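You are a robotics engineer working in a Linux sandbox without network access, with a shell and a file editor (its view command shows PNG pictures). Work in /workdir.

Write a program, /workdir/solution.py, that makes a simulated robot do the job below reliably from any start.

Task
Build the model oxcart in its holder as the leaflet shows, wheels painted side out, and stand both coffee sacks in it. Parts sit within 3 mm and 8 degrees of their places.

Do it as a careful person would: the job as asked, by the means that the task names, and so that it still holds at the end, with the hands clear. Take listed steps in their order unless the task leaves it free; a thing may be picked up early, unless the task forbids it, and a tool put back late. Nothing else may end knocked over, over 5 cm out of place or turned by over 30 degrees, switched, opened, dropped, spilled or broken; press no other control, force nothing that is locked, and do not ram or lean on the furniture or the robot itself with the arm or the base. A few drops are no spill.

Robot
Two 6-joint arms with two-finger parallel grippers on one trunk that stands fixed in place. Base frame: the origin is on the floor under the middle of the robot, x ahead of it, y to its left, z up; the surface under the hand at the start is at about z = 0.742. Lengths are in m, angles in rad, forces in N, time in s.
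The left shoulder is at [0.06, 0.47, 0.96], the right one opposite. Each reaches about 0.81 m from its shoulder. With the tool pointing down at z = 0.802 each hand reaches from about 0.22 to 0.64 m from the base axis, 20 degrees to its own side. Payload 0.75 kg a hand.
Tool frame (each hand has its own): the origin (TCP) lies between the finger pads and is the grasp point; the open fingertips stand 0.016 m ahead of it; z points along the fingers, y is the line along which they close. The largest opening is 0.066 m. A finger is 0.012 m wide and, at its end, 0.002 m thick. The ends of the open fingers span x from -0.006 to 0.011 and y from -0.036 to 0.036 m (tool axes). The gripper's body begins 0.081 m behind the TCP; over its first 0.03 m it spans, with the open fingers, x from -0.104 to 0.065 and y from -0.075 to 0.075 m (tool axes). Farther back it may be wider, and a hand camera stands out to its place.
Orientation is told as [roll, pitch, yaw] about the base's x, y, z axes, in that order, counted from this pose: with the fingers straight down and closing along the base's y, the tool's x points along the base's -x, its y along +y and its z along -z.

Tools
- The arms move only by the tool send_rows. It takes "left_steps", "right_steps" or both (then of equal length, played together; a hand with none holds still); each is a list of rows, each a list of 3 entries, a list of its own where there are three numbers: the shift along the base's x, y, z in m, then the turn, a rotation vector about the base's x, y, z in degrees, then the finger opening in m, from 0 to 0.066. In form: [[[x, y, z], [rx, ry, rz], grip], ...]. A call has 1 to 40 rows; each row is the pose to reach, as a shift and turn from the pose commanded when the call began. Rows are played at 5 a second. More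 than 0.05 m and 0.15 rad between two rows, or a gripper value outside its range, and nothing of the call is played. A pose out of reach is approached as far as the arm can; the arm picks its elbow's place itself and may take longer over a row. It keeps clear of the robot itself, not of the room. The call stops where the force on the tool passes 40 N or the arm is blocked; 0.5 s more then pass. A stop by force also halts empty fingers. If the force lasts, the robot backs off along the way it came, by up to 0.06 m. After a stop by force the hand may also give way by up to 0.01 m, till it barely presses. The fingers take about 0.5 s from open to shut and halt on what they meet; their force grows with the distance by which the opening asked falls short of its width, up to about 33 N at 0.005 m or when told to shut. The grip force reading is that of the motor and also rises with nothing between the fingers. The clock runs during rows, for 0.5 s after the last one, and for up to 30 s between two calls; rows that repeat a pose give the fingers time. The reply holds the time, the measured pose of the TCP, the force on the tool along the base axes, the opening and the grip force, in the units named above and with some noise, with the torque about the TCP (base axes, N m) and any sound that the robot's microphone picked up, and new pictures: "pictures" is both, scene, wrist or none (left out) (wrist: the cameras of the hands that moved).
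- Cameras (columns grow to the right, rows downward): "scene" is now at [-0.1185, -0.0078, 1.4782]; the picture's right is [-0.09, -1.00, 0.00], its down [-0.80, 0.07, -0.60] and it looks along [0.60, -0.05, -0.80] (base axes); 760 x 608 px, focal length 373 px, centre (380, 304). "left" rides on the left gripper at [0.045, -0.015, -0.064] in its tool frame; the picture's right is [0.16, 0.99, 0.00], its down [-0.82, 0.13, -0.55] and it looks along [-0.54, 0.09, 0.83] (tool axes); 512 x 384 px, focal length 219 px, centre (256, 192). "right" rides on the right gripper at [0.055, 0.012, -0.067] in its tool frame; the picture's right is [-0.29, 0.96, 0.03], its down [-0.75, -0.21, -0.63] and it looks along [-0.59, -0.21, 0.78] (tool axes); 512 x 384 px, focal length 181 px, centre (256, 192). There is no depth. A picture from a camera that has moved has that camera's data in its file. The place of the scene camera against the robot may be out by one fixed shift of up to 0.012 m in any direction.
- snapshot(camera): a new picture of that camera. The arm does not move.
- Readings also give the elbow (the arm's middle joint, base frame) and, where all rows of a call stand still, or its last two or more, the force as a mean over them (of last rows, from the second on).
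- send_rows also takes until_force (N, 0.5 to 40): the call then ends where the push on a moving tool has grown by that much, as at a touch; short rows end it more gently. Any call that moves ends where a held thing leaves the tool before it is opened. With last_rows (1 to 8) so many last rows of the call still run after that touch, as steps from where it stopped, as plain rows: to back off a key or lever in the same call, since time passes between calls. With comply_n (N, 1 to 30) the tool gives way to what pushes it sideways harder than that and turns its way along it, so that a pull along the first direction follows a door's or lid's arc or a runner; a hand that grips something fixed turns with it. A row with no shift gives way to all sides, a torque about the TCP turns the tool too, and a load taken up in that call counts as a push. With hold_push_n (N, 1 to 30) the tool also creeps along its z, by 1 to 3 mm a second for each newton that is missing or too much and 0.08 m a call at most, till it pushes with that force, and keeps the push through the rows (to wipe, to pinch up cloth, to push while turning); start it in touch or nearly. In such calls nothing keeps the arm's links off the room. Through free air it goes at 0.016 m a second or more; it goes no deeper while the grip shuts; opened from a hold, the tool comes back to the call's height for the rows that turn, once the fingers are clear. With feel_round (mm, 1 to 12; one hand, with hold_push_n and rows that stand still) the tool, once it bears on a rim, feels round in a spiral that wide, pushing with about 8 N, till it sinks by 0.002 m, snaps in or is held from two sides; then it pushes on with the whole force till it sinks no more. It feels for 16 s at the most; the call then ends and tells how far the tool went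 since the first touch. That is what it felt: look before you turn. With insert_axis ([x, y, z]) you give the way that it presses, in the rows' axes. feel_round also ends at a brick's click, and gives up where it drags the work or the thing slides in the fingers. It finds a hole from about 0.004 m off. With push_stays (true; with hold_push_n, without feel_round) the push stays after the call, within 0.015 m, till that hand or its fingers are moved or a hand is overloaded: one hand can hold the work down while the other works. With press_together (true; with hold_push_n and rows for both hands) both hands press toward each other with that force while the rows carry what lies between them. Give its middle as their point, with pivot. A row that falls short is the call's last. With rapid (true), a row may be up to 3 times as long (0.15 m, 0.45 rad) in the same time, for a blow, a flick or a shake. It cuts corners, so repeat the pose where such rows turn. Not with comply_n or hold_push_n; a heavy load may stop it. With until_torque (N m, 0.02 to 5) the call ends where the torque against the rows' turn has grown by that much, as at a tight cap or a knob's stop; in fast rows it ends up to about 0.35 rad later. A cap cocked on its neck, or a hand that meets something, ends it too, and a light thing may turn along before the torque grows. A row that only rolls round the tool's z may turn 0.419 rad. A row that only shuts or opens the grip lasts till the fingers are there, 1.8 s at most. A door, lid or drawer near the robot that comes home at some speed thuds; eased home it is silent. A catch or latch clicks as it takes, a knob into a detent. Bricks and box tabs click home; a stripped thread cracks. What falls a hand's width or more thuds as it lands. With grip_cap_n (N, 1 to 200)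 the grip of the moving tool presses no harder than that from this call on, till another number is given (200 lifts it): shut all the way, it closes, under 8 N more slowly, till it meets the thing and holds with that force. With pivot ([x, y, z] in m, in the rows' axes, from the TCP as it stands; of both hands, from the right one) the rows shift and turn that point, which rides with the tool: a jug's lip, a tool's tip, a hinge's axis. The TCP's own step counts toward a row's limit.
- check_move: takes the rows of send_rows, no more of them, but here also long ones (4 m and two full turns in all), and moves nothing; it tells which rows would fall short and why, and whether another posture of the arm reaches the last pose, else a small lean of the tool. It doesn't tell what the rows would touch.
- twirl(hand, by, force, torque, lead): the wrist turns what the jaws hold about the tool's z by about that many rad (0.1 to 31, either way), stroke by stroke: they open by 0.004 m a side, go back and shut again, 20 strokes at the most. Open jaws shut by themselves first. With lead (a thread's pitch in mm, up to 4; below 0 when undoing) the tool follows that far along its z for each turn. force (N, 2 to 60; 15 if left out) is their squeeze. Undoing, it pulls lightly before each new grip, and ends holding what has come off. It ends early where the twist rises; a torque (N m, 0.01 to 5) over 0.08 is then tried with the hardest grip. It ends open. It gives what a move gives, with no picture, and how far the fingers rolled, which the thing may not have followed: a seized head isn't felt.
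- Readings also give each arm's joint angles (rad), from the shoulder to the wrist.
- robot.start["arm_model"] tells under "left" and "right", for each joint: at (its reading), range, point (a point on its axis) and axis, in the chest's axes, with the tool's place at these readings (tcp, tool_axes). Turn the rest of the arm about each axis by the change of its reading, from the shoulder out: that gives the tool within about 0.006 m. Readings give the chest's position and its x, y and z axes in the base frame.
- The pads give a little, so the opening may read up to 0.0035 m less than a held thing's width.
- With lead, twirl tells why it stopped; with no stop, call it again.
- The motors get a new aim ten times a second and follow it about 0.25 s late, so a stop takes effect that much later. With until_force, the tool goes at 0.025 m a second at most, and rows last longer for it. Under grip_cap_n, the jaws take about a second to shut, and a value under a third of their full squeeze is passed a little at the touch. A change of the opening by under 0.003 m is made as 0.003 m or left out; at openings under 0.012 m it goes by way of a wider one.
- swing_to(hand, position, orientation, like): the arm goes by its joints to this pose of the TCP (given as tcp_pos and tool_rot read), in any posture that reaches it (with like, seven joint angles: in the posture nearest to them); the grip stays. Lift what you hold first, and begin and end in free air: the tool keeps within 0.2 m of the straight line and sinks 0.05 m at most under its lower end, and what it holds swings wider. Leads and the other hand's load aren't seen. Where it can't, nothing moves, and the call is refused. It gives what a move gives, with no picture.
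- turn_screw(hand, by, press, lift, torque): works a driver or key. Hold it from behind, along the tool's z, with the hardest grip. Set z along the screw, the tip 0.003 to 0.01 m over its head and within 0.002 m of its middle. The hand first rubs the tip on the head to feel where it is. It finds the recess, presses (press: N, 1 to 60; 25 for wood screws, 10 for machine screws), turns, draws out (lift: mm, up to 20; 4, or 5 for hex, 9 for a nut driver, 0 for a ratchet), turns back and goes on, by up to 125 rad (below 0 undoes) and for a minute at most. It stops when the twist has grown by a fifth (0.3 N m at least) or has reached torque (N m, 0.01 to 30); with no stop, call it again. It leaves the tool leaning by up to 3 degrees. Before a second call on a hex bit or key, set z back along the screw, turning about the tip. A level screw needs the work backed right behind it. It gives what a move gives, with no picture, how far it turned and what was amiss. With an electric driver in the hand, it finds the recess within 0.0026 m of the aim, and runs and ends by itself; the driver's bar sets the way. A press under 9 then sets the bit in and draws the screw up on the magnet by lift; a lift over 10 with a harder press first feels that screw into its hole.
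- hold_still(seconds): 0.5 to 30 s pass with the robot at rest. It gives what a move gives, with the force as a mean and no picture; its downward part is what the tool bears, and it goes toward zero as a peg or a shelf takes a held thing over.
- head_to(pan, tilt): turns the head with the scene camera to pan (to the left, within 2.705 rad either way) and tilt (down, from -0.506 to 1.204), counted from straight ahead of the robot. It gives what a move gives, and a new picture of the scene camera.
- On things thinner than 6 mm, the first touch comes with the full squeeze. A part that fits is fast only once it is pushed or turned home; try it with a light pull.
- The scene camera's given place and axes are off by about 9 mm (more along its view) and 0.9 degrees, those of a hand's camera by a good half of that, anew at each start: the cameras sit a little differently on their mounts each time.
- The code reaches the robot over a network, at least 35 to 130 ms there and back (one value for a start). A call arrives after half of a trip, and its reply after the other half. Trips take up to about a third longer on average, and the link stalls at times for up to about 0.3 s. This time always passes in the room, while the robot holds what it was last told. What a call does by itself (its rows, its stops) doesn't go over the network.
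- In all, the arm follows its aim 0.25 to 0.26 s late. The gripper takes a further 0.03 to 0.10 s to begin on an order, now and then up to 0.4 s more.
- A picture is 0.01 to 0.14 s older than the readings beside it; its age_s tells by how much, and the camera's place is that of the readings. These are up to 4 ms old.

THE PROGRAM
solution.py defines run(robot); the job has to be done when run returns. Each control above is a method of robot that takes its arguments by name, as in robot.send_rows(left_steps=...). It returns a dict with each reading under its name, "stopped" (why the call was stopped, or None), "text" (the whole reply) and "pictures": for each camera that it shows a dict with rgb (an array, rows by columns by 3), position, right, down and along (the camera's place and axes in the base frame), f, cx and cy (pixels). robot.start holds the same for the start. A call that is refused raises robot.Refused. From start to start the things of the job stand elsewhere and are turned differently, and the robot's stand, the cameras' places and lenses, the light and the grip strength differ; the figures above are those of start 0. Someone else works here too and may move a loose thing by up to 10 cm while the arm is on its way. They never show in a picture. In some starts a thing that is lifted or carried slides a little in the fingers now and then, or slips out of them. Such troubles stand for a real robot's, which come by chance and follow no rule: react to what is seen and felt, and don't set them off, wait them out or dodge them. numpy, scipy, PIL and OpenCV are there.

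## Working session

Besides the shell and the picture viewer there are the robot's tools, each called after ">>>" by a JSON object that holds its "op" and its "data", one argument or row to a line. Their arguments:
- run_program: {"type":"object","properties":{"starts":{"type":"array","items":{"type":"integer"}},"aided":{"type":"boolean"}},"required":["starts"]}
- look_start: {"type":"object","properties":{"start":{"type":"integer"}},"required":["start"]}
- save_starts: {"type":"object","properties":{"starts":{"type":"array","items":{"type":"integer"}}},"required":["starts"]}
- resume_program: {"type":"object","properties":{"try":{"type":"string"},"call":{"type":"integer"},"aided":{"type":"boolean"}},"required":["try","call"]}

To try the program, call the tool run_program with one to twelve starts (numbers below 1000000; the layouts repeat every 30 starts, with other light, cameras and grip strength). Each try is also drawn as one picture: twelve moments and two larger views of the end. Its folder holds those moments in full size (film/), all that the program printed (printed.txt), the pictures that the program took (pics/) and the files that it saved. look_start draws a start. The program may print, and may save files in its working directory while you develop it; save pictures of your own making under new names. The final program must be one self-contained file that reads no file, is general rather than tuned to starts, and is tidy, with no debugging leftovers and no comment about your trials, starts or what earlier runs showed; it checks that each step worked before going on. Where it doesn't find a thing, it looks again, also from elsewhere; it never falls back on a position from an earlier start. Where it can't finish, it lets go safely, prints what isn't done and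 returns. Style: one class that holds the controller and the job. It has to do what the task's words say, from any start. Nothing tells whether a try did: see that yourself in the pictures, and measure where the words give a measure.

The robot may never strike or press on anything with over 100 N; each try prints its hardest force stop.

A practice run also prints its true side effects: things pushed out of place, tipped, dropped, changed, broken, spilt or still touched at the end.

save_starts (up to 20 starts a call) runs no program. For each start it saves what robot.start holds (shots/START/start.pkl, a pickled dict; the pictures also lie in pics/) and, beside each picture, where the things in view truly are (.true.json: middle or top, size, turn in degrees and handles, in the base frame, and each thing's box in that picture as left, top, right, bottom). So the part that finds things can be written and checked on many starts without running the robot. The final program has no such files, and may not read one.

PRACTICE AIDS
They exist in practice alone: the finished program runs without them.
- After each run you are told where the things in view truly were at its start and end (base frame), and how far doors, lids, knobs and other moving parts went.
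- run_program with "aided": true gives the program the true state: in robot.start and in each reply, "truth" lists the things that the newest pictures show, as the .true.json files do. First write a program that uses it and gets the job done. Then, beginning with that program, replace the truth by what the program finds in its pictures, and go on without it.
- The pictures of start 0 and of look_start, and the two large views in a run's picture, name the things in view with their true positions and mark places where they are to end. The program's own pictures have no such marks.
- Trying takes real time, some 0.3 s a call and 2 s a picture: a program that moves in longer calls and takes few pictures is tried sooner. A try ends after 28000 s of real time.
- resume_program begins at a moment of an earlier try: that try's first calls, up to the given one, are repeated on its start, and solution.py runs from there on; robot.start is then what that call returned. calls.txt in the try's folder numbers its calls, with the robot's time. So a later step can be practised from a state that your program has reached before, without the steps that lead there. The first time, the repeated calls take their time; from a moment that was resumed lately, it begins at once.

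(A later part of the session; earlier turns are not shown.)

```bash
cd /workdir && cat src/25_models.py src/30_vision.py
```

```text
def hole(outline, normal=UP):
    return outline, normal, "hole", "plain"


def cart_shape():
    axle = lathe([(4.3, -AXLE_TIP), (5.6, 3 - AXLE_TIP), (5.6, AXLE_TIP - 3), (4.3, AXLE_TIP)])
    solids = [(box(72, 50, (-13.7, 0)), "orange"), (box((-200.2, -50), 7, (-25.7, POLE_TOP)), "orange"),
              (box(10.9, SHOULDER_Y, (-34.5, -13.7)), "orange"), (axle @ rx(QUARTER) + [0, 0, AXLE_Z], "pale"),
              (box((-174.6, 64.4), 39.4, (-BED_HEIGHT, -77.8)), "brown"),
              (box((11.6, 49.8), 29.7, (-77.8, -13.7)), "brown"), (box((-49.8, -11.6), 29.7, (-77.8, -13.7)), "brown"),
              (box((-165, -145.6), 11.6, (-77.8, -25.7)), "brown")]
    marks = [hole(ring(6.36, 0, 4, x, y)) for x, y in SOCKETS] + [hole(ring(2.4, POLE_TOP, 12, POLE_HOLE))]
    for y in (-AXLE_HOLE, AXLE_HOLE):
        rim = ring(2.1, AXLE_Z, 12, 0, y)
        marks.append(hole(rim + np.outer(np.sqrt(5.6 ** 2 - rim[:, 0] ** 2), UP)))
    marks += [(ring(3.8, -77.5, 12, x, y), UP, "white", "brown") for x in (-69.9, -160.4) for y in (-27.9, 27.9)]
    return make_shape(solids, marks)


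def wheel_shape():
    star = np.array([rz(k * np.pi / 16) @ [20 if k % 2 else 28, 0, 7.7] for k in range(32)])
    kite = np.array([(52, 0, 7.7), (37.5, 5.9, 7.7), (28, 0, 7.7), (37.5, -5.9, 7.7)])
    return make_shape([(lathe([(55.7, 0), (55.7, 7.7)], 48), "black"), (lathe([(12.9, 7.7), (12.9, 23.1)]), "blue")],
                      [hole(ring(6.5, 23.1)), hole(ring(6.5)[::-1], -UP), (star, UP, "white", "blue")]
                      + [(kite @ rz(k * np.pi / 8), UP, "yellow", "brown") for k in range(16)])


def post_shape():
    lips = [np.vstack([box((4.5, 8), (a, b), (0, 51.2)), box((4.5, 7), (a + 1, b - 1), (0, 52.7))])
            for a, b in ((-7.8, -2.9), (2.9, 7.8))]
    return make_shape([(box((-7.8, 4.5), (-7.8, 4.5), (0, 55.6)), "blue")]
                      + [(lip[:, order], "blue") for lip in lips for order in ([0, 1, 2], [1, 0, 2])]
                      + [(np.vstack([box(4.2, 4.2, (-10.3, 0)), box(3.2, 3.2, (-11.8, 0))]), "pale"),
                         (lathe([(2.2, 55.6), (5, 61.8), (1.5, 65.4)], 16), "yellow")])


def board_shape(half, rosettes):
    arch = [(half * u, 56.3 - 11.3 * u * u) for u in np.linspace(-1, 1, 9)]
    return make_shape([(slab([(-half, 0), (half, 0)] + arch, 2.4), "orange")],
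                      [(ring(8.2, 2.4, 16, x, 22.8) @ face.T, face[:, 2], "blue", "orange")
                       for x in rosettes for face in (rx(QUARTER), rz(np.pi) @ rx(QUARTER))])


def yoke_shape():
    wing = ([(9.4, 0), (17.7, 0), (22.9, 7), (22.9, 19.6), (13.2, 15.6), (8.3, 6.9), (8.3, 3)],
            [(22.9, 7), (35.2, 10), (35.2, 21.6), (22.9, 19.6)], [(35.2, 10), (47.1, 7), (50.4, 17.9), (35.2, 21.6)],
            [(47.1, 7), (52.4, 0), (61.8, 0), (66.2, 12), (62, 21.6), (50.4, 17.9)])
    return make_shape([(box(13.2, 7.9, (6.9, 15.6)), "red")]
                      + [(slab(outline, 7.7) * [k, 1, 1], "red") for outline in wing for k in (-1, 1)],
                      [hole(ring(2.4, 15.6, 12))])


def stocked(stand, parts):
    """A stand together with the parts that it holds at first, for finding it."""
    return make_shape(stand.solids + [(points + place, paint) for solids, place in parts for points, paint in solids])


QUARTER = np.pi / 2
BED_HEIGHT, AXLE_Z, AXLE_TIP, AXLE_HOLE, SHOULDER_Y, POLE_TOP, POLE_HOLE = 84.1, -25.5, 104.1, 94.6, 53.6, -14.0, -182.3
SOCKETS = [(-60.1, -38.05), (60.1, -38.05), (60.1, 38.05), (-60.1, 38.05)]
BLOCK_SEATS = [(x, 0, 25.6) for x in (-75, -25, 25, 75)]
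RACK_SEATS = [(0, y, 8.3) for y in (-60, -20, 20, 60)]
WEDGE = np.array([(8.4, 0, 17), (-1.3, 0, 16.6), (8.4, 1.7, 17), (-1.3, 1.7, 16.6),
                  (19, 4.7, -35.6), (19, 24.6, -35.6), (-24.5, 6.2, -47.8), (-24.5, 26, -47.8)])
SHAPES = {
    "cart": cart_shape(), "wheel": wheel_shape(), "post": post_shape(), "yoke": yoke_shape(),
    "side board": board_shape(55.2, (-25.2, 25.2)), "end board": board_shape(33.2, (0,)),
    "collar": make_shape([(lathe([(10.9, 0), (10.9, 8.2)]), "yellow")], [hole(ring(6.5, 8.2)), hole(ring(6.5)[::-1], -UP)]),
    "pin": make_shape([(lathe([(5.7, 0), (5.7, 10.9), (3.4, 14)]), "red"),
                       (lathe([(0.9, -19.8), (1.65, -16.5), (1.65, 0)], 16), "brass")]),
    "sack": make_shape([(lathe([(17, 0), (21.7, 7.5), (21.6, 41), (15.6, 51.3), (7.3, 61)]), "burlap"),
                        (lathe([(7.3, 61), (10.8, 68.3)]), "burlap")]),
    "block": make_shape([(box(100, (-85, 25), (0, 25.6)), "plain")], [hole(ring(2.5, 25.6, 12, x, -60)) for x in (-50, 0, 50)]),
    "rack": make_shape([(box(45, 85, (0, 18.9)), "plain")]),
    "leaflet": make_shape([(slab([(0, 0), (3, 0), (146, 250), (143, 250)], 190), "white")], spacing=3),
    "finger tip": make_shape([(WEDGE, "black")]),
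    "finger": make_shape([(WEDGE, "black"), (slab([(18, -34), (27, -42), (27, -52), (20, -75), (-18, -75), (-26, -48)], 12)
                                             + [0, 17, 0], "black")], spacing=2),
    "palm": make_shape([(box(20, 76, (-96, -72)), "black"), (box((0, 66), 24, (-95, -62)), "black"),
                        (box(32, 30, (-225, -95)), "black"), (box((-108, 0), 26, (-142, -95)), "black")], spacing=5),
    "forearm": make_shape([(lathe([(42, -35), (36, 320)], 8), "black")], spacing=10),
    "upper arm": make_shape([(slab([(-50, -220), (50, -220), (95, 335), (-30, 335)], 60), "black")], spacing=20),
}
STOCKED = {
    "block": stocked(SHAPES["block"], [([(box(7.9, 7.9, (0, 55)), "blue"), SHAPES["post"].solids[-1]], seat)
                                       for seat in BLOCK_SEATS]),
    "rack": stocked(SHAPES["rack"], [(SHAPES[kind].solids, seat)
                                     for kind, seat in zip(("side board", "end board") * 2, RACK_SEATS)]),
}


# ---------------------------------------------------------------- matching models to pictures

def chroma(colours):
    colours = np.asarray(colours, np.float32) + 6
    return colours / colours.sum(axis=-1, keepdims=True)


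def likeness(colours, paint):
    """How well colours (..., 3) agree with a paint, allowing for shade and sheen."""
    hue = chroma(paint) - 1 / 3
    depth = norm(hue, axis=-1)
    seen = chroma(colours) - 1 / 3
    along = (seen * hue).sum(axis=-1) / (depth + 1e-6)
    across = np.maximum((seen * seen).sum(axis=-1) - along ** 2, 0)
    return np.exp(-0.5 * (across / 0.06 ** 2 + (along - depth) ** 2 / (0.04 + 0.25 * depth) ** 2))


def project(view, points):
    """Pixels of points that are given in the camera's axes."""
    return points[..., :2] / np.maximum(points[..., 2:], 1e-4) * view.f + view.centre


def in_frame(view, pixels, border=4):
    return ((pixels > border) & (pixels < np.array(view.rgb.shape[1::-1]) - 1 - border)).all(axis=-1)


def look_up(image, pixels):
    pixels = np.ascontiguousarray(pixels, np.float32)
    return cv2.remap(image, pixels, None, cv2.INTER_LINEAR, borderMode=cv2.BORDER_REPLICATE)


def visible_edges(view, shape, placed, screens, pitch=2.0, most=450, framed=True):
    """Samples of the shape's edges that show in the view; placed maps mm to camera axes.

    A screen is (shape, matrix from the camera's axes to its mm, margin in mm).
    """
    eye = np.linalg.inv(placed)[:3, 3]
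    sight = unit(eye - shape.at)
    first, second = (sight * shape.first).sum(axis=1), (sight * shape.second).sum(axis=1)
    outline = first * second < 0
    index = np.flatnonzero(outline | ((shape.kind != SMOOTH) & (np.minimum(first, second) > 0.12)))
    at, along = apply(placed, shape.at[index]), shape.along[index] @ placed[:3, :3].T
    pixel = project(view, at)
    span = norm(project(view, at + along) - pixel, axis=1) * shape.length[index]
    span *= (at[:, 2] > 0.04) & (in_frame(view, pixel) | (not framed))
    index = index[shape.rank[index] * max(pitch, span.sum() / most) < span]
    lifted = shape.at[index] + 0.3 * unit(shape.first[index] + shape.second[index])
    keep = ~hidden_by(shape, eye, lifted)
    for other, back, swell in screens:
        keep[keep] = ~hidden_by(other, back[:3, 3], apply(back @ placed, lifted[keep]), swell)
    index = index[keep]
    at = apply(placed, shape.at[index])
    plane = np.cross(at, shape.along[index] @ placed[:3, :3].T)
    plane *= (np.sign((plane * (shape.outward[index] @ placed[:3, :3].T)).sum(axis=1))
              / norm(plane[:, :2], axis=1))[:, None]
    lever = (plane * view.f / at[:, 2:])[:, :, None] * np.c_[shape.at[index], np.ones(len(index))][:, None, :]
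    return Record(index=index, pixel=project(view, at), normal=plane[:, :2], lever=lever.reshape(-1, 12),
                  paint=shape.paint[index], around=shape.around[index],
                  crease=(shape.kind[index] == CREASE) & ~outline[index])


def find_steps(view, edges, reach):
    """Rates each place across each edge sample as the true edge, and keeps the best few."""
    offsets = np.arange(-reach - 2, reach + 2.1, 0.5)
    pixels = edges.pixel[:, None] + edges.normal[:, None] * offsets[:, None]
    sideways = edges.normal[:, None, ::-1] * [0.8, -0.8]
    colour = sum(look_up(view.rgb, pixels + k * sideways).astype(np.float32) for k in (-1, 0, 1)) / 3
    inner, outer = colour[:, 1:-7], colour[:, 7:-1]
    change = colour[:, 6:-2] - colour[:, 2:-6]
    change = change - 0.4 * change.mean(axis=2, keepdims=True)
    contrast = norm(change, axis=2)
    floor = 3 + 0.04 * (inner + outer).mean(axis=2)
    paint = view.palette[edges.paint][:, None]
    inside, outside = likeness(inner, paint), likeness(outer, paint)
    fits = np.where(edges.crease[:, None], 0.1 + 0.6 * np.sqrt(inside * outside),
                    0.1 + 0.5 * inside + 0.5 * np.clip(2 * (inside - outside), -0.1, 0.8))
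    darker = np.clip(0.3 + 3 * np.log((outer.max(axis=2) + 8) / (inner.max(axis=2) + 8)), 0.03, 1)
    fits = np.where(np.isin(edges.paint, (PAINTS.index("hole"), PAINTS.index("black")))[:, None]
                    & ~edges.crease[:, None], darker, fits)
    fits[edges.paint == PAINTS.index("plain")] = 0.6
    expected = unit(view.palette[edges.around] - view.palette[edges.paint])[:, None]
    agreement = np.clip(((outer - inner) * expected).sum(axis=2) / (norm(outer - inner, axis=2) + 1), 0.3, 1) ** 3
    fits = np.where(edges.around[:, None] > 0, agreement, fits)
    rating = fits * contrast ** 2 / (contrast ** 2 + floor ** 2)
    before, here, after = contrast[:, :-2], contrast[:, 1:-1], contrast[:, 2:]
    rating = rating[:, 1:-1] * ((here >= before) & (here > after))
    place = offsets[5:-5] + 0.25 * np.clip((after - before) / (2 * here - before - after + 1e-6), -1, 1)
    best = np.argsort(-rating, axis=1)[:, :8]
    edges.place, edges.rating = np.take_along_axis(place, best, 1), np.take_along_axis(rating, best, 1)


def support(place, rating, moved, blur):
    """How well the found steps back each edge sample when it is moved by so many pixels."""
    return rating * np.exp(-0.5 * ((place - moved[:, None]) / blur) ** 2)


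def settle_fit(slopes, place, rating, weight, origin, step, blurs):
    """Iterates soft matches and least squares under a unit prior about -origin."""
    for blur in blurs:
        moved = slopes @ step
        share = support(place, rating, moved, blur)
        share /= share.sum(axis=1, keepdims=True) + 0.15
        trust = weight / max(blur * 0.6, 0.4) ** 2
        information = slopes.T @ (slopes * (trust * share.sum(axis=1))[:, None]) + np.eye(len(step))
        step = np.linalg.solve(information, slopes.T @ (trust * (share * place).sum(axis=1)) - origin)
    merit = weight @ np.log(1 + support(place, rating, slopes @ step, 0.8).max(axis=1) / 0.15)
    return merit - 0.25 * ((origin + step) ** 2).sum(), step, information


def likely_steps(slopes, place, rating, weight, rng, count=3000):
    """The best few of many draws from the prior, taken along the ways that move the picture most."""
    _, strength, ways = np.linalg.svd(slopes * np.sqrt(weight / weight.sum())[:, None], full_matrices=False)
    ways = ways[:max(1, min(4, (strength > 1.2).sum()))]
    blur = np.clip(strength[0] / 4, 1.5, 3)
    reach = int(np.abs(place).max()) + 6
    grid = np.arange(-reach, reach + 1, dtype=np.float32)
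    table = (rating[:, :, None] * np.exp(-0.5 * ((place[:, :, None] - grid) / blur) ** 2)).max(axis=1)
    draws = rng.normal(size=(count, len(ways))) * 1.2
    moved = np.clip(np.rint(draws @ (ways @ slopes.T)).astype(int) + reach, 0, 2 * reach)
    merit = table[np.arange(len(table)), moved] @ weight - 0.1 * (draws ** 2).sum(axis=1)
    steps = []
    for _ in range(6):
        best = merit.argmax()
        steps.append(draws[best] @ ways)
        merit[norm((draws - draws[best]) * strength[:len(ways)], axis=1) < 1.5 * blur] = -np.inf
    return steps


def fit_models(sights, place_all, mean, covariance, rounds=3):
    """Finds the unknowns that lay the models on the pictures.

    place_all(values) gives each sight's model-to-camera matrix. Returns the values and their
    covariance, and notes on each sight how much of it shows and how well it agrees.
    """
    spread, axes = np.linalg.eigh(covariance)
    root = axes * np.sqrt(np.maximum(spread, 1e-16))
    placed = place_all(mean)
    change = np.stack([(place_all(mean + 1e-5 * e) - placed)[:, :3].reshape(-1, 12) / 1e-5
                       for e in np.eye(len(mean))], axis=2) @ root
    state, information = np.zeros(len(mean)), np.eye(len(mean))
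    rng = np.random.default_rng(0)
    for stage in range(rounds):
        shown = []
        for sight, matrix, slope in zip(sights, place_all(mean + root @ state), change):
            edges = visible_edges(sight.view, sight.shape, matrix, sight.screens)
            sight.edges, sight.count, sight.score = edges, len(edges.index), 0.0
            if sight.count >= 6:
                edges.slopes = edges.lever @ slope
                doubt = np.percentile(norm(edges.slopes, axis=1), 80)
                find_steps(sight.view, edges, int(np.clip(3 * doubt + 2, 4, (45, 8, 4)[min(stage, 2)])))
                edges.weight = np.full(sight.count, 1 / (2 + sight.count / 60))
                shown.append(sight)
        if not shown:
            return mean, covariance
        data = [np.concatenate([getattr(s.edges, name) for s in shown]) for name in ("slopes", "place", "rating", "weight")]
        starts = [np.zeros(len(mean))]
        if stage == 0 and np.percentile(norm(data[0], axis=1), 90) > 1.5:
            starts += likely_steps(*data, rng)
        blurs = ((3, 2.2, 1.6, 1.2, 0.9, 0.8), (1.6, 1.2, 0.9, 0.7), (0.8, 0.65, 0.6))[min(stage, 2)]
        _, step, information = max((settle_fit(*data, state, start, blurs) for start in starts), key=lambda r: r[0])
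        state = state + step
        for sight in shown:
            edges = sight.edges
            edges.backing = support(edges.place, edges.rating, edges.slopes @ step, 0.9).max(axis=1)
            sight.score = np.minimum(edges.backing / 0.4, 1).mean()
    return mean + root @ state, root @ np.linalg.solve(information, root.T)


def shrunk(view, step):
    """The view's colours and edge directions, with one cell to so many pixels."""
    if step not in view.cache:
        colours = cv2.GaussianBlur(view.rgb.astype(np.float32), (0, 0), 0.55 * step)[::step, ::step]
        across, down = (cv2.Sobel(colours - 0.4 * colours.mean(axis=2, keepdims=True), -1, *order) / 4
                        for order in ((1, 0), (0, 1)))
        xx, yy, xy = (across * across).sum(axis=2), (down * down).sum(axis=2), (across * down).sum(axis=2)
        floor = (4 + 0.08 * colours.mean(axis=2)) ** 2 + 0.25 * cv2.dilate(xx + yy, np.ones((3, 3)))
        view.cache[step] = colours, np.dstack([xx - yy, 2 * xy]) * (1.25 / (xx + yy + floor))[..., None], {}
    return view.cache[step]


def slide_over(view, shape, placed, offsets, step):
    """How well the shape's edges match at each offset (camera axes): summed rating and share in sight."""
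    edges = visible_edges(view, shape, placed, (), pitch=step, most=70, framed=False)
    colours, directions, paints = shrunk(view, step)
    total, shown = np.zeros(len(offsets)), np.zeros(len(offsets))
    for paint in np.unique(edges.paint):
        normal = edges.normal[edges.paint == paint]
        points = apply(placed, shape.at[edges.index[edges.paint == paint]])
        pixels = project(view, points.astype(np.float32) + offsets[:, None].astype(np.float32))
        rating = (look_up(directions, pixels / step) * np.c_[2 * normal[:, 0] ** 2 - 1, 2 * normal.prod(axis=1)]).sum(axis=2)
        rating = np.maximum(rating, -0.2)
        if PAINTS[paint] not in ("plain", "hole", "black"):
            if paint not in paints:
                paints[paint] = likeness(colours, view.palette[paint]).astype(np.float32)
            inside, outside = (look_up(paints[paint], pixels / step + k * normal) for k in (-1.2, 1.8))
            rating *= 0.25 + 0.5 * inside + 0.5 * np.clip(2 * (inside - outside), -0.5, 1)
        else:
            rating *= 0.7
        clear = look_up(view.clear, pixels)
        total += (rating * clear).sum(axis=1) / len(edges.index)
        shown += clear.sum(axis=1) / len(edges.index)
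    return total, shown


def mask_out(view, solids, border):
    """Notes in the view which pixels none of the solids covers."""
    covered = np.zeros(view.rgb.shape[:2], np.uint8)
    for shape, matrix in solids:
        for points, _ in shape.solids:
            points = apply(inverse(view.eye) @ matrix, points)
            ahead, behind = points[points[:, 2] > 0.01], points[points[:, 2] <= 0.01, None]
            if len(ahead):
                cuts = ahead + (behind - ahead) * ((ahead[:, 2:] - 0.01) / (ahead - behind)[..., 2:])
                outline = np.rint(project(view, np.vstack([ahead, cuts.reshape(-1, 3)]))).astype(np.int32)
                cv2.fillConvexPoly(covered, cv2.convexHull(outline), 1)
    covered[[0, -1]] = covered[:, [0, -1]] = 1
    view.clear = 1 - cv2.dilate(covered, np.ones((2 * border + 1,) * 2))
```

```bash
cd /workdir && cat src/40_kin.py src/45_job.py src/50_class.py
```

```text
# ---------------------------------------------------------------- the arms

SIDES = ("left", "right")
OTHER = {"left": "right", "right": "left"}
SHOULDERS = {"left": np.array([0.06, 0.47, 0.96]), "right": np.array([0.06, -0.47, 0.96])}
READING_SIGNS = {"left": np.array([-1, 1, 1, -1, 1, -1]), "right": np.ones(6)}
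UPPER_ARM, FOREARM, HAND = np.array([0.05955, 0, 0.3]), 0.3, 0.19974
LOWEST, HIGHEST = np.array([-2.0, -1.3, 0.3, -2.7, 0.2, -3.0]), np.array([2.0, 1.2, 2.9, 2.7, 2.15, 3.0])
WIDE = 0.066


def links(side, joints):
    """The frames of the upper arm, the forearm and the tool."""
    upper = pose(rz(joints[0]) @ ry(joints[1]), SHOULDERS[side])
    fore = upper @ pose(ry(joints[2]), UPPER_ARM)
    wrist = rz(joints[3]) @ ry(joints[4]) @ rz(joints[5])
    return upper, fore, fore @ pose(wrist, FOREARM * UP + HAND * wrist[:, 2])


def joints_for(side, tools):
    """Joint angles for any array of tool poses; not a number where a pose is out of reach."""
    wrist = tools[..., :3, 3] - HAND * tools[..., :3, 2] - SHOULDERS[side]
    upper, crook = norm(UPPER_ARM), np.arctan2(UPPER_ARM[0], UPPER_ARM[2])
    bend = np.arccos(np.clip(((wrist * wrist).sum(axis=-1) - upper ** 2 - FOREARM ** 2) / (2 * upper * FOREARM), -1, 1))
    waist = np.arctan2(wrist[..., 1], wrist[..., 0])
    lift = (np.arctan2(norm(wrist[..., :2], axis=-1), wrist[..., 2])
            - np.arctan2(FOREARM * np.sin(bend), upper + FOREARM * np.cos(bend)))
    cw, sw, cp, sp = (f(a)[..., None] for a in (waist, lift + bend) for f in (np.cos, np.sin))
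    outward, y = cw * tools[..., 0, :3] + sw * tools[..., 1, :3], cw * tools[..., 1, :3] - sw * tools[..., 0, :3]
    x, z = cp * outward - sp * tools[..., 2, :3], sp * outward + cp * tools[..., 2, :3]
    joints = np.stack([waist, lift - crook, bend + crook, np.arctan2(y[..., 2], x[..., 2]),
                       np.arccos(np.clip(z[..., 2], -1, 1)), np.arctan2(z[..., 1], -z[..., 0])], axis=-1)
    return np.where(((joints > LOWEST) & (joints < HIGHEST)).all(axis=-1, keepdims=True), joints, np.nan)


def strain(joints):
    """A cost that grows toward the ends of the joints' ranges, infinite out of reach."""
    room = np.minimum(joints - LOWEST, HIGHEST - joints) / [0.3, 0.15, 0.7, 0.6, 0.35, 0.3]
    return np.nan_to_num((6 * np.maximum(1 - room, 0) ** 3).sum(axis=-1), nan=np.inf)


def scaled(frame, scale=1.0):
    return frame * [scale * MM, scale * MM, scale * MM, 1]


def fingers_at(tool, gap):
    return [(SHAPES["finger"], scaled(tool @ shift([0, k * gap / 2, 0])) * [1, k, 1, 1]) for k in (1, -1)]


def arm_solids(side, joints, gap):
    upper, fore, tool = links(side, joints)
    return fingers_at(tool, gap) + [(SHAPES["palm"], scaled(tool)), (SHAPES["forearm"], scaled(fore)),
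                                    (SHAPES["upper arm"], scaled(upper))]


# ---------------------------------------------------------------- the job's data

# Where each hand looks at first: x and y in mm (no y: along the cart), heading from the arm's own and lean
# of the view in degrees, distance in mm, and wrist roll in degrees.
SURVEY = [(-40, None, 0, 30, 300, 0), (-20, None, 35, 50, 200, -40), (10, None, 60, 60, 220, -120),
          (-30, None, 0, 65, 200, -160), (-120, None, -30, 45, 180, -90), (330, 170, 0, 15, 260, -30),
          (330, 400, 0, 20, 260, 0), (590, 400, 0, 20, 260, 0), (620, 170, 0, 15, 260, 30),
          (90, None, -50, 35, 200, 60), (20, None, -45, 65, 220, 130), (0, None, 0, 20, 170, 20)]


# ---------------------------------------------------------------- the controller and the job

SCALE, CART = 0, slice(1, 5)
MOUNT = {"scene": slice(5, 11), "left": slice(11, 17), "right": slice(17, 23)}
OFFSETS = {"left": slice(23, 29), "right": slice(29, 35)}
STRAY = np.array([1.2, 1.0, 1.0, 3.0, 3.0, 3.0]) * 1e-3
SAG = np.array([0, -7, -7, 0, 0, 0]) * 1e-3
FRICTION = np.array([2.5, 11, 6, 5, 4, 6]) * 1e-3


class Trouble(Exception):
    """A step went wrong; it may be tried again."""


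class OxcartBuilder:
    def __init__(self, robot):
        self.robot = robot
        self.rng = np.random.default_rng(1)
        self.arms = {side: Record(side=side, grip=WIDE, held=None, stray=np.zeros(6), way=np.zeros(6, int),
                                  lag=np.array([SAG - FRICTION, SAG + FRICTION])) for side in SIDES}
        self.tuning = np.zeros(35)
        self.tuning[SCALE] = 1
        self.table = 0.742
        self.bodies = []
        self.note(robot.start)
        for arm in self.arms.values():
            arm.aim = arm.read + SAG
            arm.mount = inverse(links(arm.side, arm.read)[2]) @ self.stated_eye(robot.start["pictures"][arm.side])

    # ------------------------------------------------------------ what is where

    def note(self, reply):
        for side, arm in self.arms.items():
            if side + "_finger_gap" in reply:
                arm.read = np.delete(reply[side + "_joint angles"], 2) * READING_SIGNS[side]
                arm.gap = reply[side + "_finger_gap"]
        return reply

    @property
    def mm(self):
        """One millimetre of the models, in metres."""
        return self.tuning[SCALE] * MM

    def joints(self, arm):
        return arm.read + self.tuning[OFFSETS[arm.side]] + arm.stray

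    def tool(self, arm):
        return links(arm.side, self.joints(arm))[2]

    def where(self, body):
        return self.tool(body.holder) @ body.pose if body.holder else body.pose

    def solid(self, body, frame=None):
        return body.shape, scaled(self.where(body) if frame is None else frame, self.tuning[SCALE])

    def robot_solids(self, side):
        return arm_solids(side, self.joints(self.arms[side]), self.arms[side].gap)

    def scenery(self, *without):
        return [self.solid(body) for body in self.bodies
                if body.known and not body.holder and not any(body is other for other in without)]

    def room(self, movers, obstacles, far=20.0):
        """The least gap in mm from the movers to the obstacles and the table."""
        lowest = min(apply(matrix, shape.corners)[:, 2].min() for shape, matrix in movers)
        return clearance(movers, obstacles, min(far, (lowest - self.table) / MM))

    def arm_room(self, arm, joints, obstacles, far=20.0):
        movers = arm_solids(arm.side, joints, arm.gap)[:4]
        if arm.held:
            movers.append(self.solid(arm.held, links(arm.side, joints)[2] @ arm.held.pose))
        return self.room(movers, obstacles, far)

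    def add_body(self, kind, frame=None):
        body = Record(kind=kind, shape=SHAPES[kind], pose=frame, doubt=None, holder=None, known=frame is not None,
                      home=None)
        self.bodies.append(body)
        return body

    # ------------------------------------------------------------ moving

    def play(self, arm, aims, **options):
        """Sends joint aims as rows."""
        steps = [arm.aim]
        for joints in aims:
            twist = twist_between(links(arm.side, steps[-1])[2], links(arm.side, joints)[2])
            steps += list(np.linspace(steps[-1], joints, 2 + int(max(norm(twist[:3]) / 0.045, norm(twist[3:]) / 0.14)))[1:])
        for first in range(1, len(steps), 40):
            part, start = steps[first:first + 40], links(arm.side, arm.aim)[2]
            twists = [twist_between(start, links(arm.side, joints)[2]) for joints in part]
            rows = [[twist[:3].tolist(), (twist[3:] / DEG).tolist(), float(arm.grip)] for twist in twists]
            reply = self.note(self.robot.send_rows(**{arm.side + "_steps": rows}, **options))
            arm.aim = arm.read.copy() if reply["stopped"] else part[-1]
            if reply["stopped"]:
                raise Trouble(reply["stopped"])

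    def follow(self, arm, path, pace=0.03, free=True):
        """Moves along true joint angles, leading each joint by what its friction holds back.

        pace is the tool's way per row. In free air the lag that is left corrects the next move.
        """
        path = np.array([self.joints(arm), *path])
        if not np.isfinite(path).all():
            raise Trouble("out of reach")
        path = np.vstack([path[:1]] + [np.linspace(a, b, 2 + int(np.abs(b - a).max() / 0.1))[1:]
                                       for a, b in zip(path, path[1:])])
        tools = [links(arm.side, joints)[2] for joints in path]
        twists = np.array([twist_between(a, b) for a, b in zip(tools, tools[1:])])
        effort = np.r_[0, np.cumsum(np.max([norm(twists[:, :3], axis=1) / pace, norm(twists[:, 3:], axis=1) / 0.115,
                                            np.abs(np.diff(path, axis=0)).max(axis=1) / 0.16], axis=0) + 1e-6)]
        count = int(effort[-1] + 1.5 * np.sqrt(min(effort[-1], 5))) + 1
        speed = np.minimum(np.minimum(np.arange(count) + 1, count - np.arange(count)), 4)
        wanted = np.array([np.interp(np.cumsum(speed) / speed.sum() * effort[-1], effort, joint) for joint in path.T]).T
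        aims, reached, moved = [arm.aim], arm.read.copy(), np.zeros(6, bool)
        for joints in wanted - (path[0] - arm.read):
            moving = np.abs(joints - reached) > np.where(moved & ((joints > reached) == arm.way), 0, 6e-4)
            arm.way = np.where(moving, joints > reached, arm.way)
            aims.append(np.where(moving, joints + np.choose(arm.way, arm.lag), aims[-1]))
            reached, moved = np.where(moving, joints, reached), moved | moving
        self.play(arm, aims[1:] + aims[-1:])
        if free:
            for joint in np.flatnonzero(moved):
                way = arm.way[joint]
                arm.lag[way, joint] += 0.6 * (arm.aim[joint] - arm.read[joint] - arm.lag[way, joint])
            arm.lag = np.clip(arm.lag, SAG - 3 * FRICTION, SAG + 3 * FRICTION)

    def glide(self, arm, *tools, pace=0.012, free=True):
        """Moves the tool in straight lines."""
        frames = [self.tool(arm)]
        for tool in tools:
            start = frames[-1]
            twist = twist_between(start, tool)
            frames += [nudged(start, twist * u) for u in np.linspace(0, 1, 2 + int(norm(twist[:3]) / 0.01))[1:]]
        self.follow(arm, joints_for(arm.side, np.array(frames[1:])), pace, free)

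    def raised(self, arm, joints, height):
        """Joint angles with the tool so much higher, turned as it is, and drawn in if need be."""
        tool = links(arm.side, joints)[2]
        inward = unit((SHOULDERS[arm.side] - tool[:3, 3]) * [1, 1, 0])
        for back in (0, 0.03, 0.06, 0.1, -0.05):
            result = joints_for(arm.side, shift(height * UP + back * inward) @ tool)
            if np.abs(result - joints).max() < 1.2:
                return result
        return joints - [0, 2 * height, 0, 0, 0, 0]

    def travel(self, arm, goal):
        """Goes to joint angles by a way that is clear of everything known."""
        start, obstacles = self.joints(arm), self.scenery() + self.robot_solids(OTHER[arm.side])
        ends = [(joints, self.arm_room(arm, joints, obstacles)) for joints in (start, goal)]
        lever = np.array([650, 650, 450, 200, 220, 110])

        def is_clear(route):
            samples = np.vstack([np.linspace(a, b, 2 + int(norm((b - a) * lever) / 22)) for a, b in zip(route, route[1:])])
            for joints in self.rng.permutation(samples):
                margin = min([18] + [min(0.7 * room, room - 1) + 0.08 * norm((joints - end) * lever) for end, room in ends])
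                if self.arm_room(arm, joints, obstacles, margin + 1) < margin:
                    return False
            return True

        lifts = sorted(itertools.product((0, 0.04, 0.09, 0.16), repeat=2), key=sum)
        for attempt in range(120):
            first, last = lifts[attempt] if attempt < len(lifts) else self.rng.uniform(0.02, 0.16, 2)
            route = [start, self.raised(arm, start, first), self.raised(arm, goal, last), goal]
            if attempt >= len(lifts):
                middle = (route[1] + route[2]) / 2 + self.rng.normal(size=6) * [0.3, 0.2, 0.2, 0.4, 0.3, 0.6] + [0, -0.4, 0.3, 0, 0, 0]
                route.insert(2, np.clip(middle, LOWEST + 0.15, HIGHEST - 0.1))
            if is_clear(route):
                self.follow(arm, route[1:])
                arm.stray = arm.stray * np.exp(-norm(goal - start))
                return
        raise Trouble("no clear way")

    def set_grip(self, arm, opening, **options):
        arm.grip = min(opening, WIDE)
        self.play(arm, [arm.aim] * 3, **options)

    def parking(self, arm):
        return np.array([0.0, -0.45, 1.9, 0, 1.4, 0]) + 0.15 * np.sign(SHOULDERS[arm.side][1]) * np.eye(6)[0]

    def park(self, arm):
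        if np.abs(self.joints(arm) - self.parking(arm))[:3].max() > 0.1:
            self.travel(arm, self.parking(arm))

    def reset_aim(self, arm):
        """Makes the robot's commanded pose the one that the rows are counted from."""
        tool = links(arm.side, arm.aim)[2]
        r = tool[:3, :3] @ ry(np.pi)
        angles = [np.arctan2(r[2, 1], r[2, 2]), -np.arcsin(r[2, 0]), np.arctan2(r[1, 0], r[0, 0])]
        self.note(self.robot.swing_to(hand=arm.side, position=tool[:3, 3].tolist(), orientation=list(map(float, angles)),
                                      like=np.insert(arm.aim * READING_SIGNS[arm.side], 2, 0).tolist()))
```

```bash
cd /workdir && cat src/60_see.py src/90_run.py dev/debug.py dev/t_survey.py dev/fake.py dev/lib.py
```

```text
    # ------------------------------------------------------------ seeing

    @staticmethod
    def stated_eye(picture):
        left, _, right = np.linalg.svd(np.array([picture["right"], picture["down"], picture["along"]]).T)
        return pose(left @ right, picture["position"])

    def eye(self, view, tuning, stray):
        """The camera's pose when it took the view."""
        if view.camera == "scene":
            return view.stated @ nudged(np.eye(4), tuning[MOUNT["scene"]])
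        tool = links(view.camera, view.read[view.camera] + tuning[OFFSETS[view.camera]] + stray)[2]
        return tool @ self.arms[view.camera].mount @ nudged(np.eye(4), tuning[MOUNT[view.camera]])

    def snap(self, camera):
        picture = self.note(self.robot.snapshot(camera=camera))["pictures"][camera]
        view = Record(camera=camera, rgb=np.ascontiguousarray(picture["rgb"], np.uint8), f=float(picture["f"]),
                      centre=np.array([picture["cx"], picture["cy"]], np.float32) - 0.5, stated=self.stated_eye(picture),
                      palette=np.array(list(COLOURS.values()), np.float32), cache={},
                      read={side: arm.read for side, arm in self.arms.items()},
                      gap={side: arm.gap for side, arm in self.arms.items()})
        self.register(view, {side: arm.stray for side, arm in self.arms.items()})
        return view

    def register(self, view, strays):
        """Notes in the view where its camera and the robot's parts were."""
        view.eye, view.robot = self.eye(view, self.tuning, strays.get(view.camera, 0)), []
        for side in SIDES:
            solids = arm_solids(side, view.read[side] + self.tuning[OFFSETS[side]] + strays.get(side, 0), view.gap[side])
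            view.robot += solids[:2] if side == view.camera else solids

    def sight(self, view, body, margin=0.3):
        others = [(self.solid(other), 0 if other.kind in STOCKED else margin)
                  for other in self.bodies if other.known and other is not body]
        others += [(solid, 0.8) for solid in view.robot]
        return Record(view=view, body=body, shape=body.shape,
                      screens=[(shape, np.linalg.inv(matrix) @ view.eye, swell) for (shape, matrix), swell in others])

    def viewpoint(self, arm, target, heading, lean, distance, roll=None, avoid=(), margin=20, subject=None):
        """Joint angles from which the hand's camera sees the target about from the wished direction."""
        lens = apply(arm.mount, self.tuning[MOUNT[arm.side]][:3])
        grid = np.array(list(itertools.product(np.arange(-6, 6) * 25 * DEG, np.arange(-3, 4) * 12 * DEG)))
        gazes = np.array([aim(heading + a, np.clip(lean + b, 0, 80 * DEG)) for a, b in grid])
        rolls = np.array([rz(k * np.pi / 6) @ ry(0.28) for k in range(12)])
        ranges = distance * np.array([1, 1.25, 1.6, 2.2])
        tools = np.zeros((len(gazes), len(rolls), len(ranges), 4, 4))
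        tools[..., :3, :3] = (gazes[:, None] @ rolls)[:, :, None]
        eyes = target - gazes[:, None, None, :, 2] * ranges[:, None] + 0 * tools[..., :3, 3]
        tools[..., :3, 3] = eyes - tools[..., :3, :3] @ lens
        joints = joints_for(arm.side, tools)
        cost = (0.3 * strain(joints) + 8 * (1 - gazes[:, :, 2] @ aim(heading, lean)[:, 2])[:, None, None]
                + 3 * np.log(ranges / distance))
        cost += np.nan_to_num(0.15 * np.abs(joints - self.joints(arm)).max(axis=-1) if roll is None
                              else 0.5 * np.abs(joints[..., 5] - roll))
        obstacles = self.scenery() + self.robot_solids(OTHER[arm.side]) + list(avoid)
        screens = self.scenery(subject) + (list(avoid) or self.robot_solids(OTHER[arm.side]))
        for shape, matrix in screens:
            back = np.linalg.inv(matrix)
            if distance_to(shape, apply(back, [target]))[0] > 0:
                cost += 5 * hidden_by(shape, apply(back, target), apply(back, eyes[:, 0].reshape(-1, 3))).reshape(-1, 1, len(ranges))
        for index in np.argsort(cost, axis=None)[:300]:
            choice = joints.reshape(-1, 6)[index]
            if np.isfinite(choice).all() and self.arm_room(arm, choice, obstacles, margin + 1) >= margin:
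                return choice
        raise Trouble("nowhere to look from")

    # ------------------------------------------------------------ calibrating

    @staticmethod
    def cart_frame(tuning):
        return pose(rz(tuning[CART][3]), tuning[CART][:3])

    def adopt(self, tuning):
        self.tuning = tuning
        self.cart.pose = self.cart_frame(tuning)
        self.table = self.cart.pose[2, 3] - BED_HEIGHT * self.mm

    def fit_mount(self, arm):
        """Finds where the camera sits on the hand from the fingers in its pictures."""
        views = []
        for opening in (0.025, WIDE):
            self.set_grip(arm, opening)
            views.append(self.snap(arm.side))
        sights = [Record(view=view, shape=SHAPES["finger tip"], screens=(), matrix=matrix)
                  for view in views for _, matrix in fingers_at(np.eye(4), view.gap[arm.side])]

        def place_all(values):
            return np.array([inverse(arm.mount @ nudged(np.eye(4), values)) @ sight.matrix for sight in sights])

        results = []
        for x, y, z in itertools.product((-3, 3), (-3, 3), (-20, -10, 0, 10, 20)):
            values, _ = fit_models(sights, place_all, np.array([x, y, z, 0, 0, 0]) * MM,
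                                   np.diag([3, 3, 5, 6, 6, 6]) ** 2 * 1e-6, 4)
            results.append((np.mean([sight.score for sight in sights]), values))
        self.tuning[MOUNT[arm.side]] = max(results, key=lambda result: result[0])[1]

    def learn_from(self, view, doubt):
        """Corrects the tuning from the cart in one view, and returns the doubt that is left."""
        self.register(view, {})
        sight = self.sight(view, self.cart, 4)

        def place_all(values):
            return (inverse(self.eye(view, values, values[35:])) @ scaled(self.cart_frame(values), values[SCALE]))[None]

        joint = np.diag(np.r_[np.zeros(35), STRAY ** 2])
        joint[:35, :35] = doubt
        values, joint = fit_models([sight], place_all, np.r_[self.tuning, np.zeros(6)], joint, 4)
        view.score = sight.score
        if sight.count < 60 or sight.score < 0.6:
            return doubt
        self.adopt(values[:35])
        return joint[:35, :35]

    def calibrate(self):
        """Finds the cart, and with it the model's size and the errors of the joints and cameras."""
        scene = self.snap("scene")
        self.cart = self.add_body("cart", self.search([scene], SHAPES["cart"], BED_HEIGHT, np.arange(-32, 33, 4) * DEG)[0])
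        self.tuning[CART] = np.r_[self.cart.pose[:3, 3], bearing(self.cart.pose[:, 0])]
        self.leaflet = self.add_body("leaflet", self.search([scene], SHAPES["leaflet"], 0, np.arange(-32, 33, 4) * DEG)[0])
        for arm in self.arms.values():
            self.fit_mount(arm)
        first = np.diag(np.r_[50, 20, 20, 8, 50, 6, 6, 12, 12, 12, 12, [1.5, 1.5, 2, 6, 6, 6] * 2,
                              [20, 6, 6, 40, 15, 40] * 2] * 1e-3) ** 2
        doubt, views = self.learn_from(scene, first), [scene]
        unknown = (make_shape([(box((150, 950), 700, (0, 105)), "plain")], spacing=50), scaled(shift(self.table * UP)))
        for arm in self.arms.values():
            side = np.sign(SHOULDERS[arm.side][1])
            for x, y, turned, lean, distance, roll in SURVEY:
                target = apply(self.cart.pose, [x * MM, 0, -0.03]) if y is None else np.array([x * MM, side * y * MM, self.table])
                heading = bearing(target - SHOULDERS[arm.side]) + side * turned * DEG
                self.travel(arm, self.viewpoint(arm, target, heading, lean * DEG, distance * MM, side * roll * DEG,
                                                [unknown], 30, self.cart))
                views.append(self.snap(arm.side))
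                doubt = self.learn_from(views[-1], doubt)
            self.park(arm)
        doubt = first / 4
        for view in sorted(views, key=lambda view: -view.score):
            doubt = self.learn_from(view, doubt)
        for view in views:
            self.register(view, {})
        return views

    # ------------------------------------------------------------ finding things

    def search(self, views, shape, height, yaws, count=1):
        """The poses on the table at which the shape matches the views best."""
        grid = np.array([(x, y, 0) for x in np.arange(-0.1, 0.1, 0.007) for y in np.arange(-0.1, 0.1, 0.007)])
        found = []
        for view in views:
            mask_out(view, view.robot + self.scenery(), 2)
        for x, y, yaw in itertools.product((0.32, 0.52, 0.72), (-0.5, -0.3, -0.1, 0.1, 0.3, 0.5), yaws):
            frame = pose(rz(yaw), [x, y, self.table + height * self.mm])
            total, shown = np.sum([slide_over(view, shape, inverse(view.eye) @ scaled(frame, self.tuning[SCALE]),
                                              grid @ view.eye[:3, :3], 2) for view in views], axis=0)
            rating = total / (shown + 0.5)
            found.append((rating.max(), shift(grid[rating.argmax()]) @ frame))
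        return [frame for _, frame in sorted(found, key=lambda result: -result[0])[:count]]


def run(robot):
    OxcartBuilder(robot).work()


# ======================= development harness
import pickle, time, os, sys, traceback
cv2.setNumThreads(1)
try:
    import ctypes, glob as _g
    for _f in _g.glob(os.path.dirname(np.__file__)+'/../*.libs/*openblas*'):
        _l=ctypes.CDLL(_f)
        for _n in ('scipy_openblas_set_num_threads64_','scipy_openblas_set_num_threads','openblas_set_num_threads64_','openblas_set_num_threads'):
            if hasattr(_l,_n): getattr(_l,_n)(1)
except Exception: pass
np.set_printoptions(precision=2, suppress=True, linewidth=220, legacy='1.25')
class Counted:
    def __init__(s, robot): s.r=robot; s.start=robot.start; s.Refused=robot.Refused; s.n=0; s.clock=0; s.wait=0; s.truth={}
    def __getattr__(s, k):
        def f(**a):
            t=time.time(); s.n+=1; r=getattr(s.r,k)(**a); s.wait+=time.time()-t; s.clock=r.get('clock',s.clock); s.last=r
            if r.get('truth'): s.truth=r['truth']
            if r.get('stopped') or 'heard' in r.get('text',''): LOG('!!',k,r.get('stopped'),[l for l in r['text'].split('\n') if 'heard' in l or 'stopped' in l])
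            return r
        return f
def LOG(*a):
    with open('log.txt','a') as f: print(f'[{ROBOT.n} {ROBOT.clock:.0f}s]',*[round(float(x),2) if isinstance(x,(float,np.floating)) else x for x in a],file=f)
def strip(v): return Record(**{**{k:x for k,x in vars(v).items() if k not in('clear','robot')},'cache':{}})
class Dev(OxcartBuilder):
    def learn_from(s, view, doubt):
        d=super().learn_from(view,doubt); LOG('learn',view.camera,view.score,d is not doubt,s.tuning[:5]*1000); return d
def run(robot):
    global ROBOT
    ROBOT=Counted(robot); t=time.time(); b=Dev(ROBOT)
    try: test(b)
    except Exception: LOG(traceback.format_exc()); print(traceback.format_exc()[-600:])
    print(f'calls {ROBOT.n} clock {ROBOT.clock:.0f} real {time.time()-t:.0f} wait {ROBOT.wait:.0f} cpu {time.process_time():.0f}')
def test(b):
    for arm in b.arms.values():
        b.park(arm); b.reset_aim(arm)
    views=b.calibrate()
    LOG(b.tuning*1000, b.table*1000)
    pickle.dump(dict(views=[strip(v) for v in views],tuning=b.tuning,start={k:v for k,v in b.robot.start.items()},leaflet=b.leaflet.pose),open('survey.pkl','wb'))
    if os.path.exists('/workdir/tmp/servo'): servo(b)
def servo(b):
    for arm in b.arms.values():
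        p=apply(b.cart.pose,[-.03,0,.04]);T=pose(aim(bearing(p-SHOULDERS[arm.side])*1.5,40*DEG),p);b.travel(arm,joints_for(arm.side,T))
        for i in range(30):
            G=shift(b.rng.normal(size=3)*[.004,.002,.001][i//10])@T if i%2==0 else G
            q0=b.joints(arm);b.glide(arm,G,pace=.003);q=joints_for(arm.side,G)
            LOG('want',((q-q0)*1000).round(0),'err',((b.joints(arm)-q)*1000).round(1),twist_between(G,b.tool(arm))[:3]@rz(q[0])*1000)
        LOG(arm.lag*1000);b.park(arm)
# offline dry run of solution.py with a kinematic robot that shows stale pictures
import sys,pickle,os;sys.path.insert(0,'/workdir');import solution as S;import numpy as np
class R:
    class Refused(Exception): pass
    def __init__(s):
        s.start=pickle.load(open('/workdir/shots/0/start.pkl','rb'));s.r=dict(s.start);s.r['pictures']={**s.r['pictures'],**pickle.load(open('/workdir/runs/009_start0/r001.pkl','rb'))['pictures']}
    def send_rows(s,**k):
        for h in S.SIDES:
            if h+'_steps' in k:
                a,b,g=k[h+'_steps'][-1];q=np.delete(s.r[h+'_joint angles'],2)*S.READING_SIGNS[h];q=S.joints_for(h,S.nudged(S.links(h,q+S.SAG)[2],np.r_[a,np.radians(b)]))-S.SAG
                s.r[h+'_joint angles']=np.insert(q*S.READING_SIGNS[h],2,0);s.r[h+'_finger_gap']=g;s.r['clock']+=.5+.2*len(k[h+'_steps'])
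        return dict(s.r,stopped=None)
    snapshot=swing_to=hold_still=send_rows
os.makedirs('/workdir/tmp/fake',exist_ok=True);os.chdir('/workdir/tmp/fake');os.system('rm -f log.txt');S.run(R())
import os;os.environ['OPENBLAS_NUM_THREADS']='1'
import sys,pickle,glob,time,json
for f in sorted(glob.glob('/workdir/src/[1-4]*.py')): exec(compile(open(f).read(),f,'exec'))
np.set_printoptions(precision=3,suppress=True,linewidth=200)
def sheet(ims,cols,name='tmp/m.png'):
    h=max(i.shape[0] for i in ims);w=max(i.shape[1] for i in ims)
    ims=[cv2.copyMakeBorder(i,0,h-i.shape[0],0,w-i.shape[1],0) for i in ims]
    while len(ims)%cols: ims.append(np.zeros_like(ims[0]))
    cv2.imwrite('/workdir/'+name,np.vstack([np.hstack(ims[i:i+cols]) for i in range(0,len(ims),cols)]))
```

>>> {"op": "run_program", "data": {
  "starts": [0,12],
  "aided": true
}}

```text
start 0: the program ran to its end; ended at 244 s after 127 calls; force stops 0; side effects: none; picture: runs/010_start0/film.png
truly, at the start (base frame, m): painted wheel middle [0.421, 0.247, 0.755], turned -83.0 degrees; axle collar middle [0.341, -0.005, 0.747], turned 93.0 degrees; painted wheel middle [0.375, -0.153, 0.755], turned 58.0 degrees; axle collar middle [0.517, -0.428, 0.747], turned -105.0 degrees; grooved post middle [0.61, 0.362, 0.797], turned 108.0 degrees; grooved post middle [0.626, 0.312, 0.797], turned 110.0 degrees; grooved post middle [0.642, 0.263, 0.797], turned -164.0 degrees; grooved post middle [0.658, 0.214, 0.797], turned 14.0 degrees; linchpin middle [0.37, 0.351, 0.749], turned -84.0 degrees; linchpin middle [0.31, 0.362, 0.749], turned 145.0 degrees; linchpin middle [0.37, 0.03, 0.748], turned -76.0 degrees; side board middle [0.538, -0.175, 0.78], turned 175.0 degrees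; side board middle [0.531, -0.257, 0.78], turned 175.0 degrees; end board middle [0.534, -0.216, 0.78], turned 175.0 degrees; end board middle [0.528, -0.299, 0.78], turned 175.0 degrees; ox yoke middle [0.366, 0.09, 0.754], turned -174.0 degrees
truly, at the end (base frame, m): painted wheel middle [0.421, 0.247, 0.755], turned -83.0 degrees; axle collar middle [0.341, -0.005, 0.747], turned 93.0 degrees; painted wheel middle [0.375, -0.153, 0.755], turned 58.0 degrees; axle collar middle [0.517, -0.428, 0.747], turned -105.0 degrees; grooved post middle [0.61, 0.362, 0.797], turned 108.0 degrees; grooved post middle [0.626, 0.312, 0.797], turned 110.0 degrees; grooved post middle [0.642, 0.263, 0.797], turned -164.0 degrees; grooved post middle [0.658, 0.214, 0.797], turned 14.0 degrees; linchpin middle [0.37, 0.351, 0.749], turned -84.0 degrees; linchpin middle [0.31, 0.362, 0.749], turned 145.0 degrees; linchpin middle [0.37, 0.03, 0.748], turned -76.0 degrees; side board middle [0.538, -0.175, 0.78], turned 175.0 degrees; side board middle [0.531, -0.257, 0.78], turned 175.0 degrees; end board middle [0.534, -0.216, 0.78], turned 175.0 degrees; end board middle [0.528, -0.299, 0.78], turned 175.0 degrees; ox yoke middle [0.366, 0.09, 0.754], turned -174.0 degrees
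calls 127 clock 244 real 186 wait 171 cpu 16

start 12: the program ran to its end; ended at 187 s after 96 calls; force stops 0; side effects: none; picture: runs/010_start12/film.png
truly, at the start (base frame, m): painted wheel middle [0.357, 0.267, 0.759], turned 72.0 degrees; axle collar middle [0.336, 0.388, 0.752], turned -166.0 degrees; painted wheel middle [0.329, -0.131, 0.759], turned -130.0 degrees; axle collar middle [0.287, 0.172, 0.752], turned -135.0 degrees; grooved post middle [0.539, 0.527, 0.799], turned 88.0 degrees; grooved post middle [0.538, 0.478, 0.799], turned -2.0 degrees; grooved post middle [0.536, 0.429, 0.799], turned 88.0 degrees; grooved post middle [0.534, 0.381, 0.799], turned 88.0 degrees; linchpin middle [0.616, 0.158, 0.754], turned 111.0 degrees; linchpin middle [0.522, 0.262, 0.754], turned -62.0 degrees; linchpin middle [0.686, 0.146, 0.754], turned -61.0 degrees; side board middle [0.521, -0.089, 0.783], turned 4.0 degrees; side board middle [0.526, -0.166, 0.783], turned 4.0 degrees; end board middle [0.524, -0.127, 0.783], turned -176.0 degrees; end board middle [0.529, -0.205, 0.783], turned -176.0 degrees; ox yoke middle [0.293, 0.517, 0.759], turned 69.0 degrees
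truly, at the end (base frame, m): painted wheel middle [0.357, 0.267, 0.759], turned 72.0 degrees; axle collar middle [0.336, 0.388, 0.752], turned -166.0 degrees; painted wheel middle [0.329, -0.131, 0.759], turned -130.0 degrees; axle collar middle [0.287, 0.172, 0.752], turned -135.0 degrees; grooved post middle [0.539, 0.527, 0.799], turned 88.0 degrees; grooved post middle [0.538, 0.478, 0.799], turned -2.0 degrees; grooved post middle [0.536, 0.429, 0.799], turned 88.0 degrees; grooved post middle [0.534, 0.381, 0.799], turned 88.0 degrees; linchpin middle [0.616, 0.158, 0.754], turned 111.0 degrees; linchpin middle [0.686, 0.146, 0.754], turned -61.0 degrees; side board middle [0.521, -0.089, 0.783], turned 4.0 degrees; side board middle [0.526, -0.166, 0.783], turned 4.0 degrees; end board middle [0.524, -0.127, 0.783], turned -176.0 degrees; end board middle [0.529, -0.205, 0.783], turned -176.0 degrees; ox yoke middle [0.293, 0.517, 0.759], turned 69.0 degrees; little coffee sack middle [0.399, -0.365, 0.782], turned -18.0 degrees
lution.py", line 978, in test
    if os.path.exists('/workdir/tmp/servo'): servo(b)
                                             ~~~~~^^^
  File "solution.py", line 984, in servo
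    q0=b.joints(arm);b.glide(arm,G,pace=.003);q=joints_for(arm.side,G)
                     ~~~~~~~^^^^^^^^^^^^^^^^^
  File "solution.py", line 719, in glide
    self.follow(arm, joints_for(arm.side, np.array(frames[1:])), pace, free)
    ~~~~~~~~~~~^^^^^^^^^^^^^^^^^^^^^^^^^^^^^^^^^^^^^^^^^^^^^^^^^^^^^^^^^^^^^
  File "solution.py", line 689, in follow
    raise Trouble("out of reach")
<run_path>.Trouble: out of reach

calls 96 clock 187 real 150 wait 135 cpu 16
```

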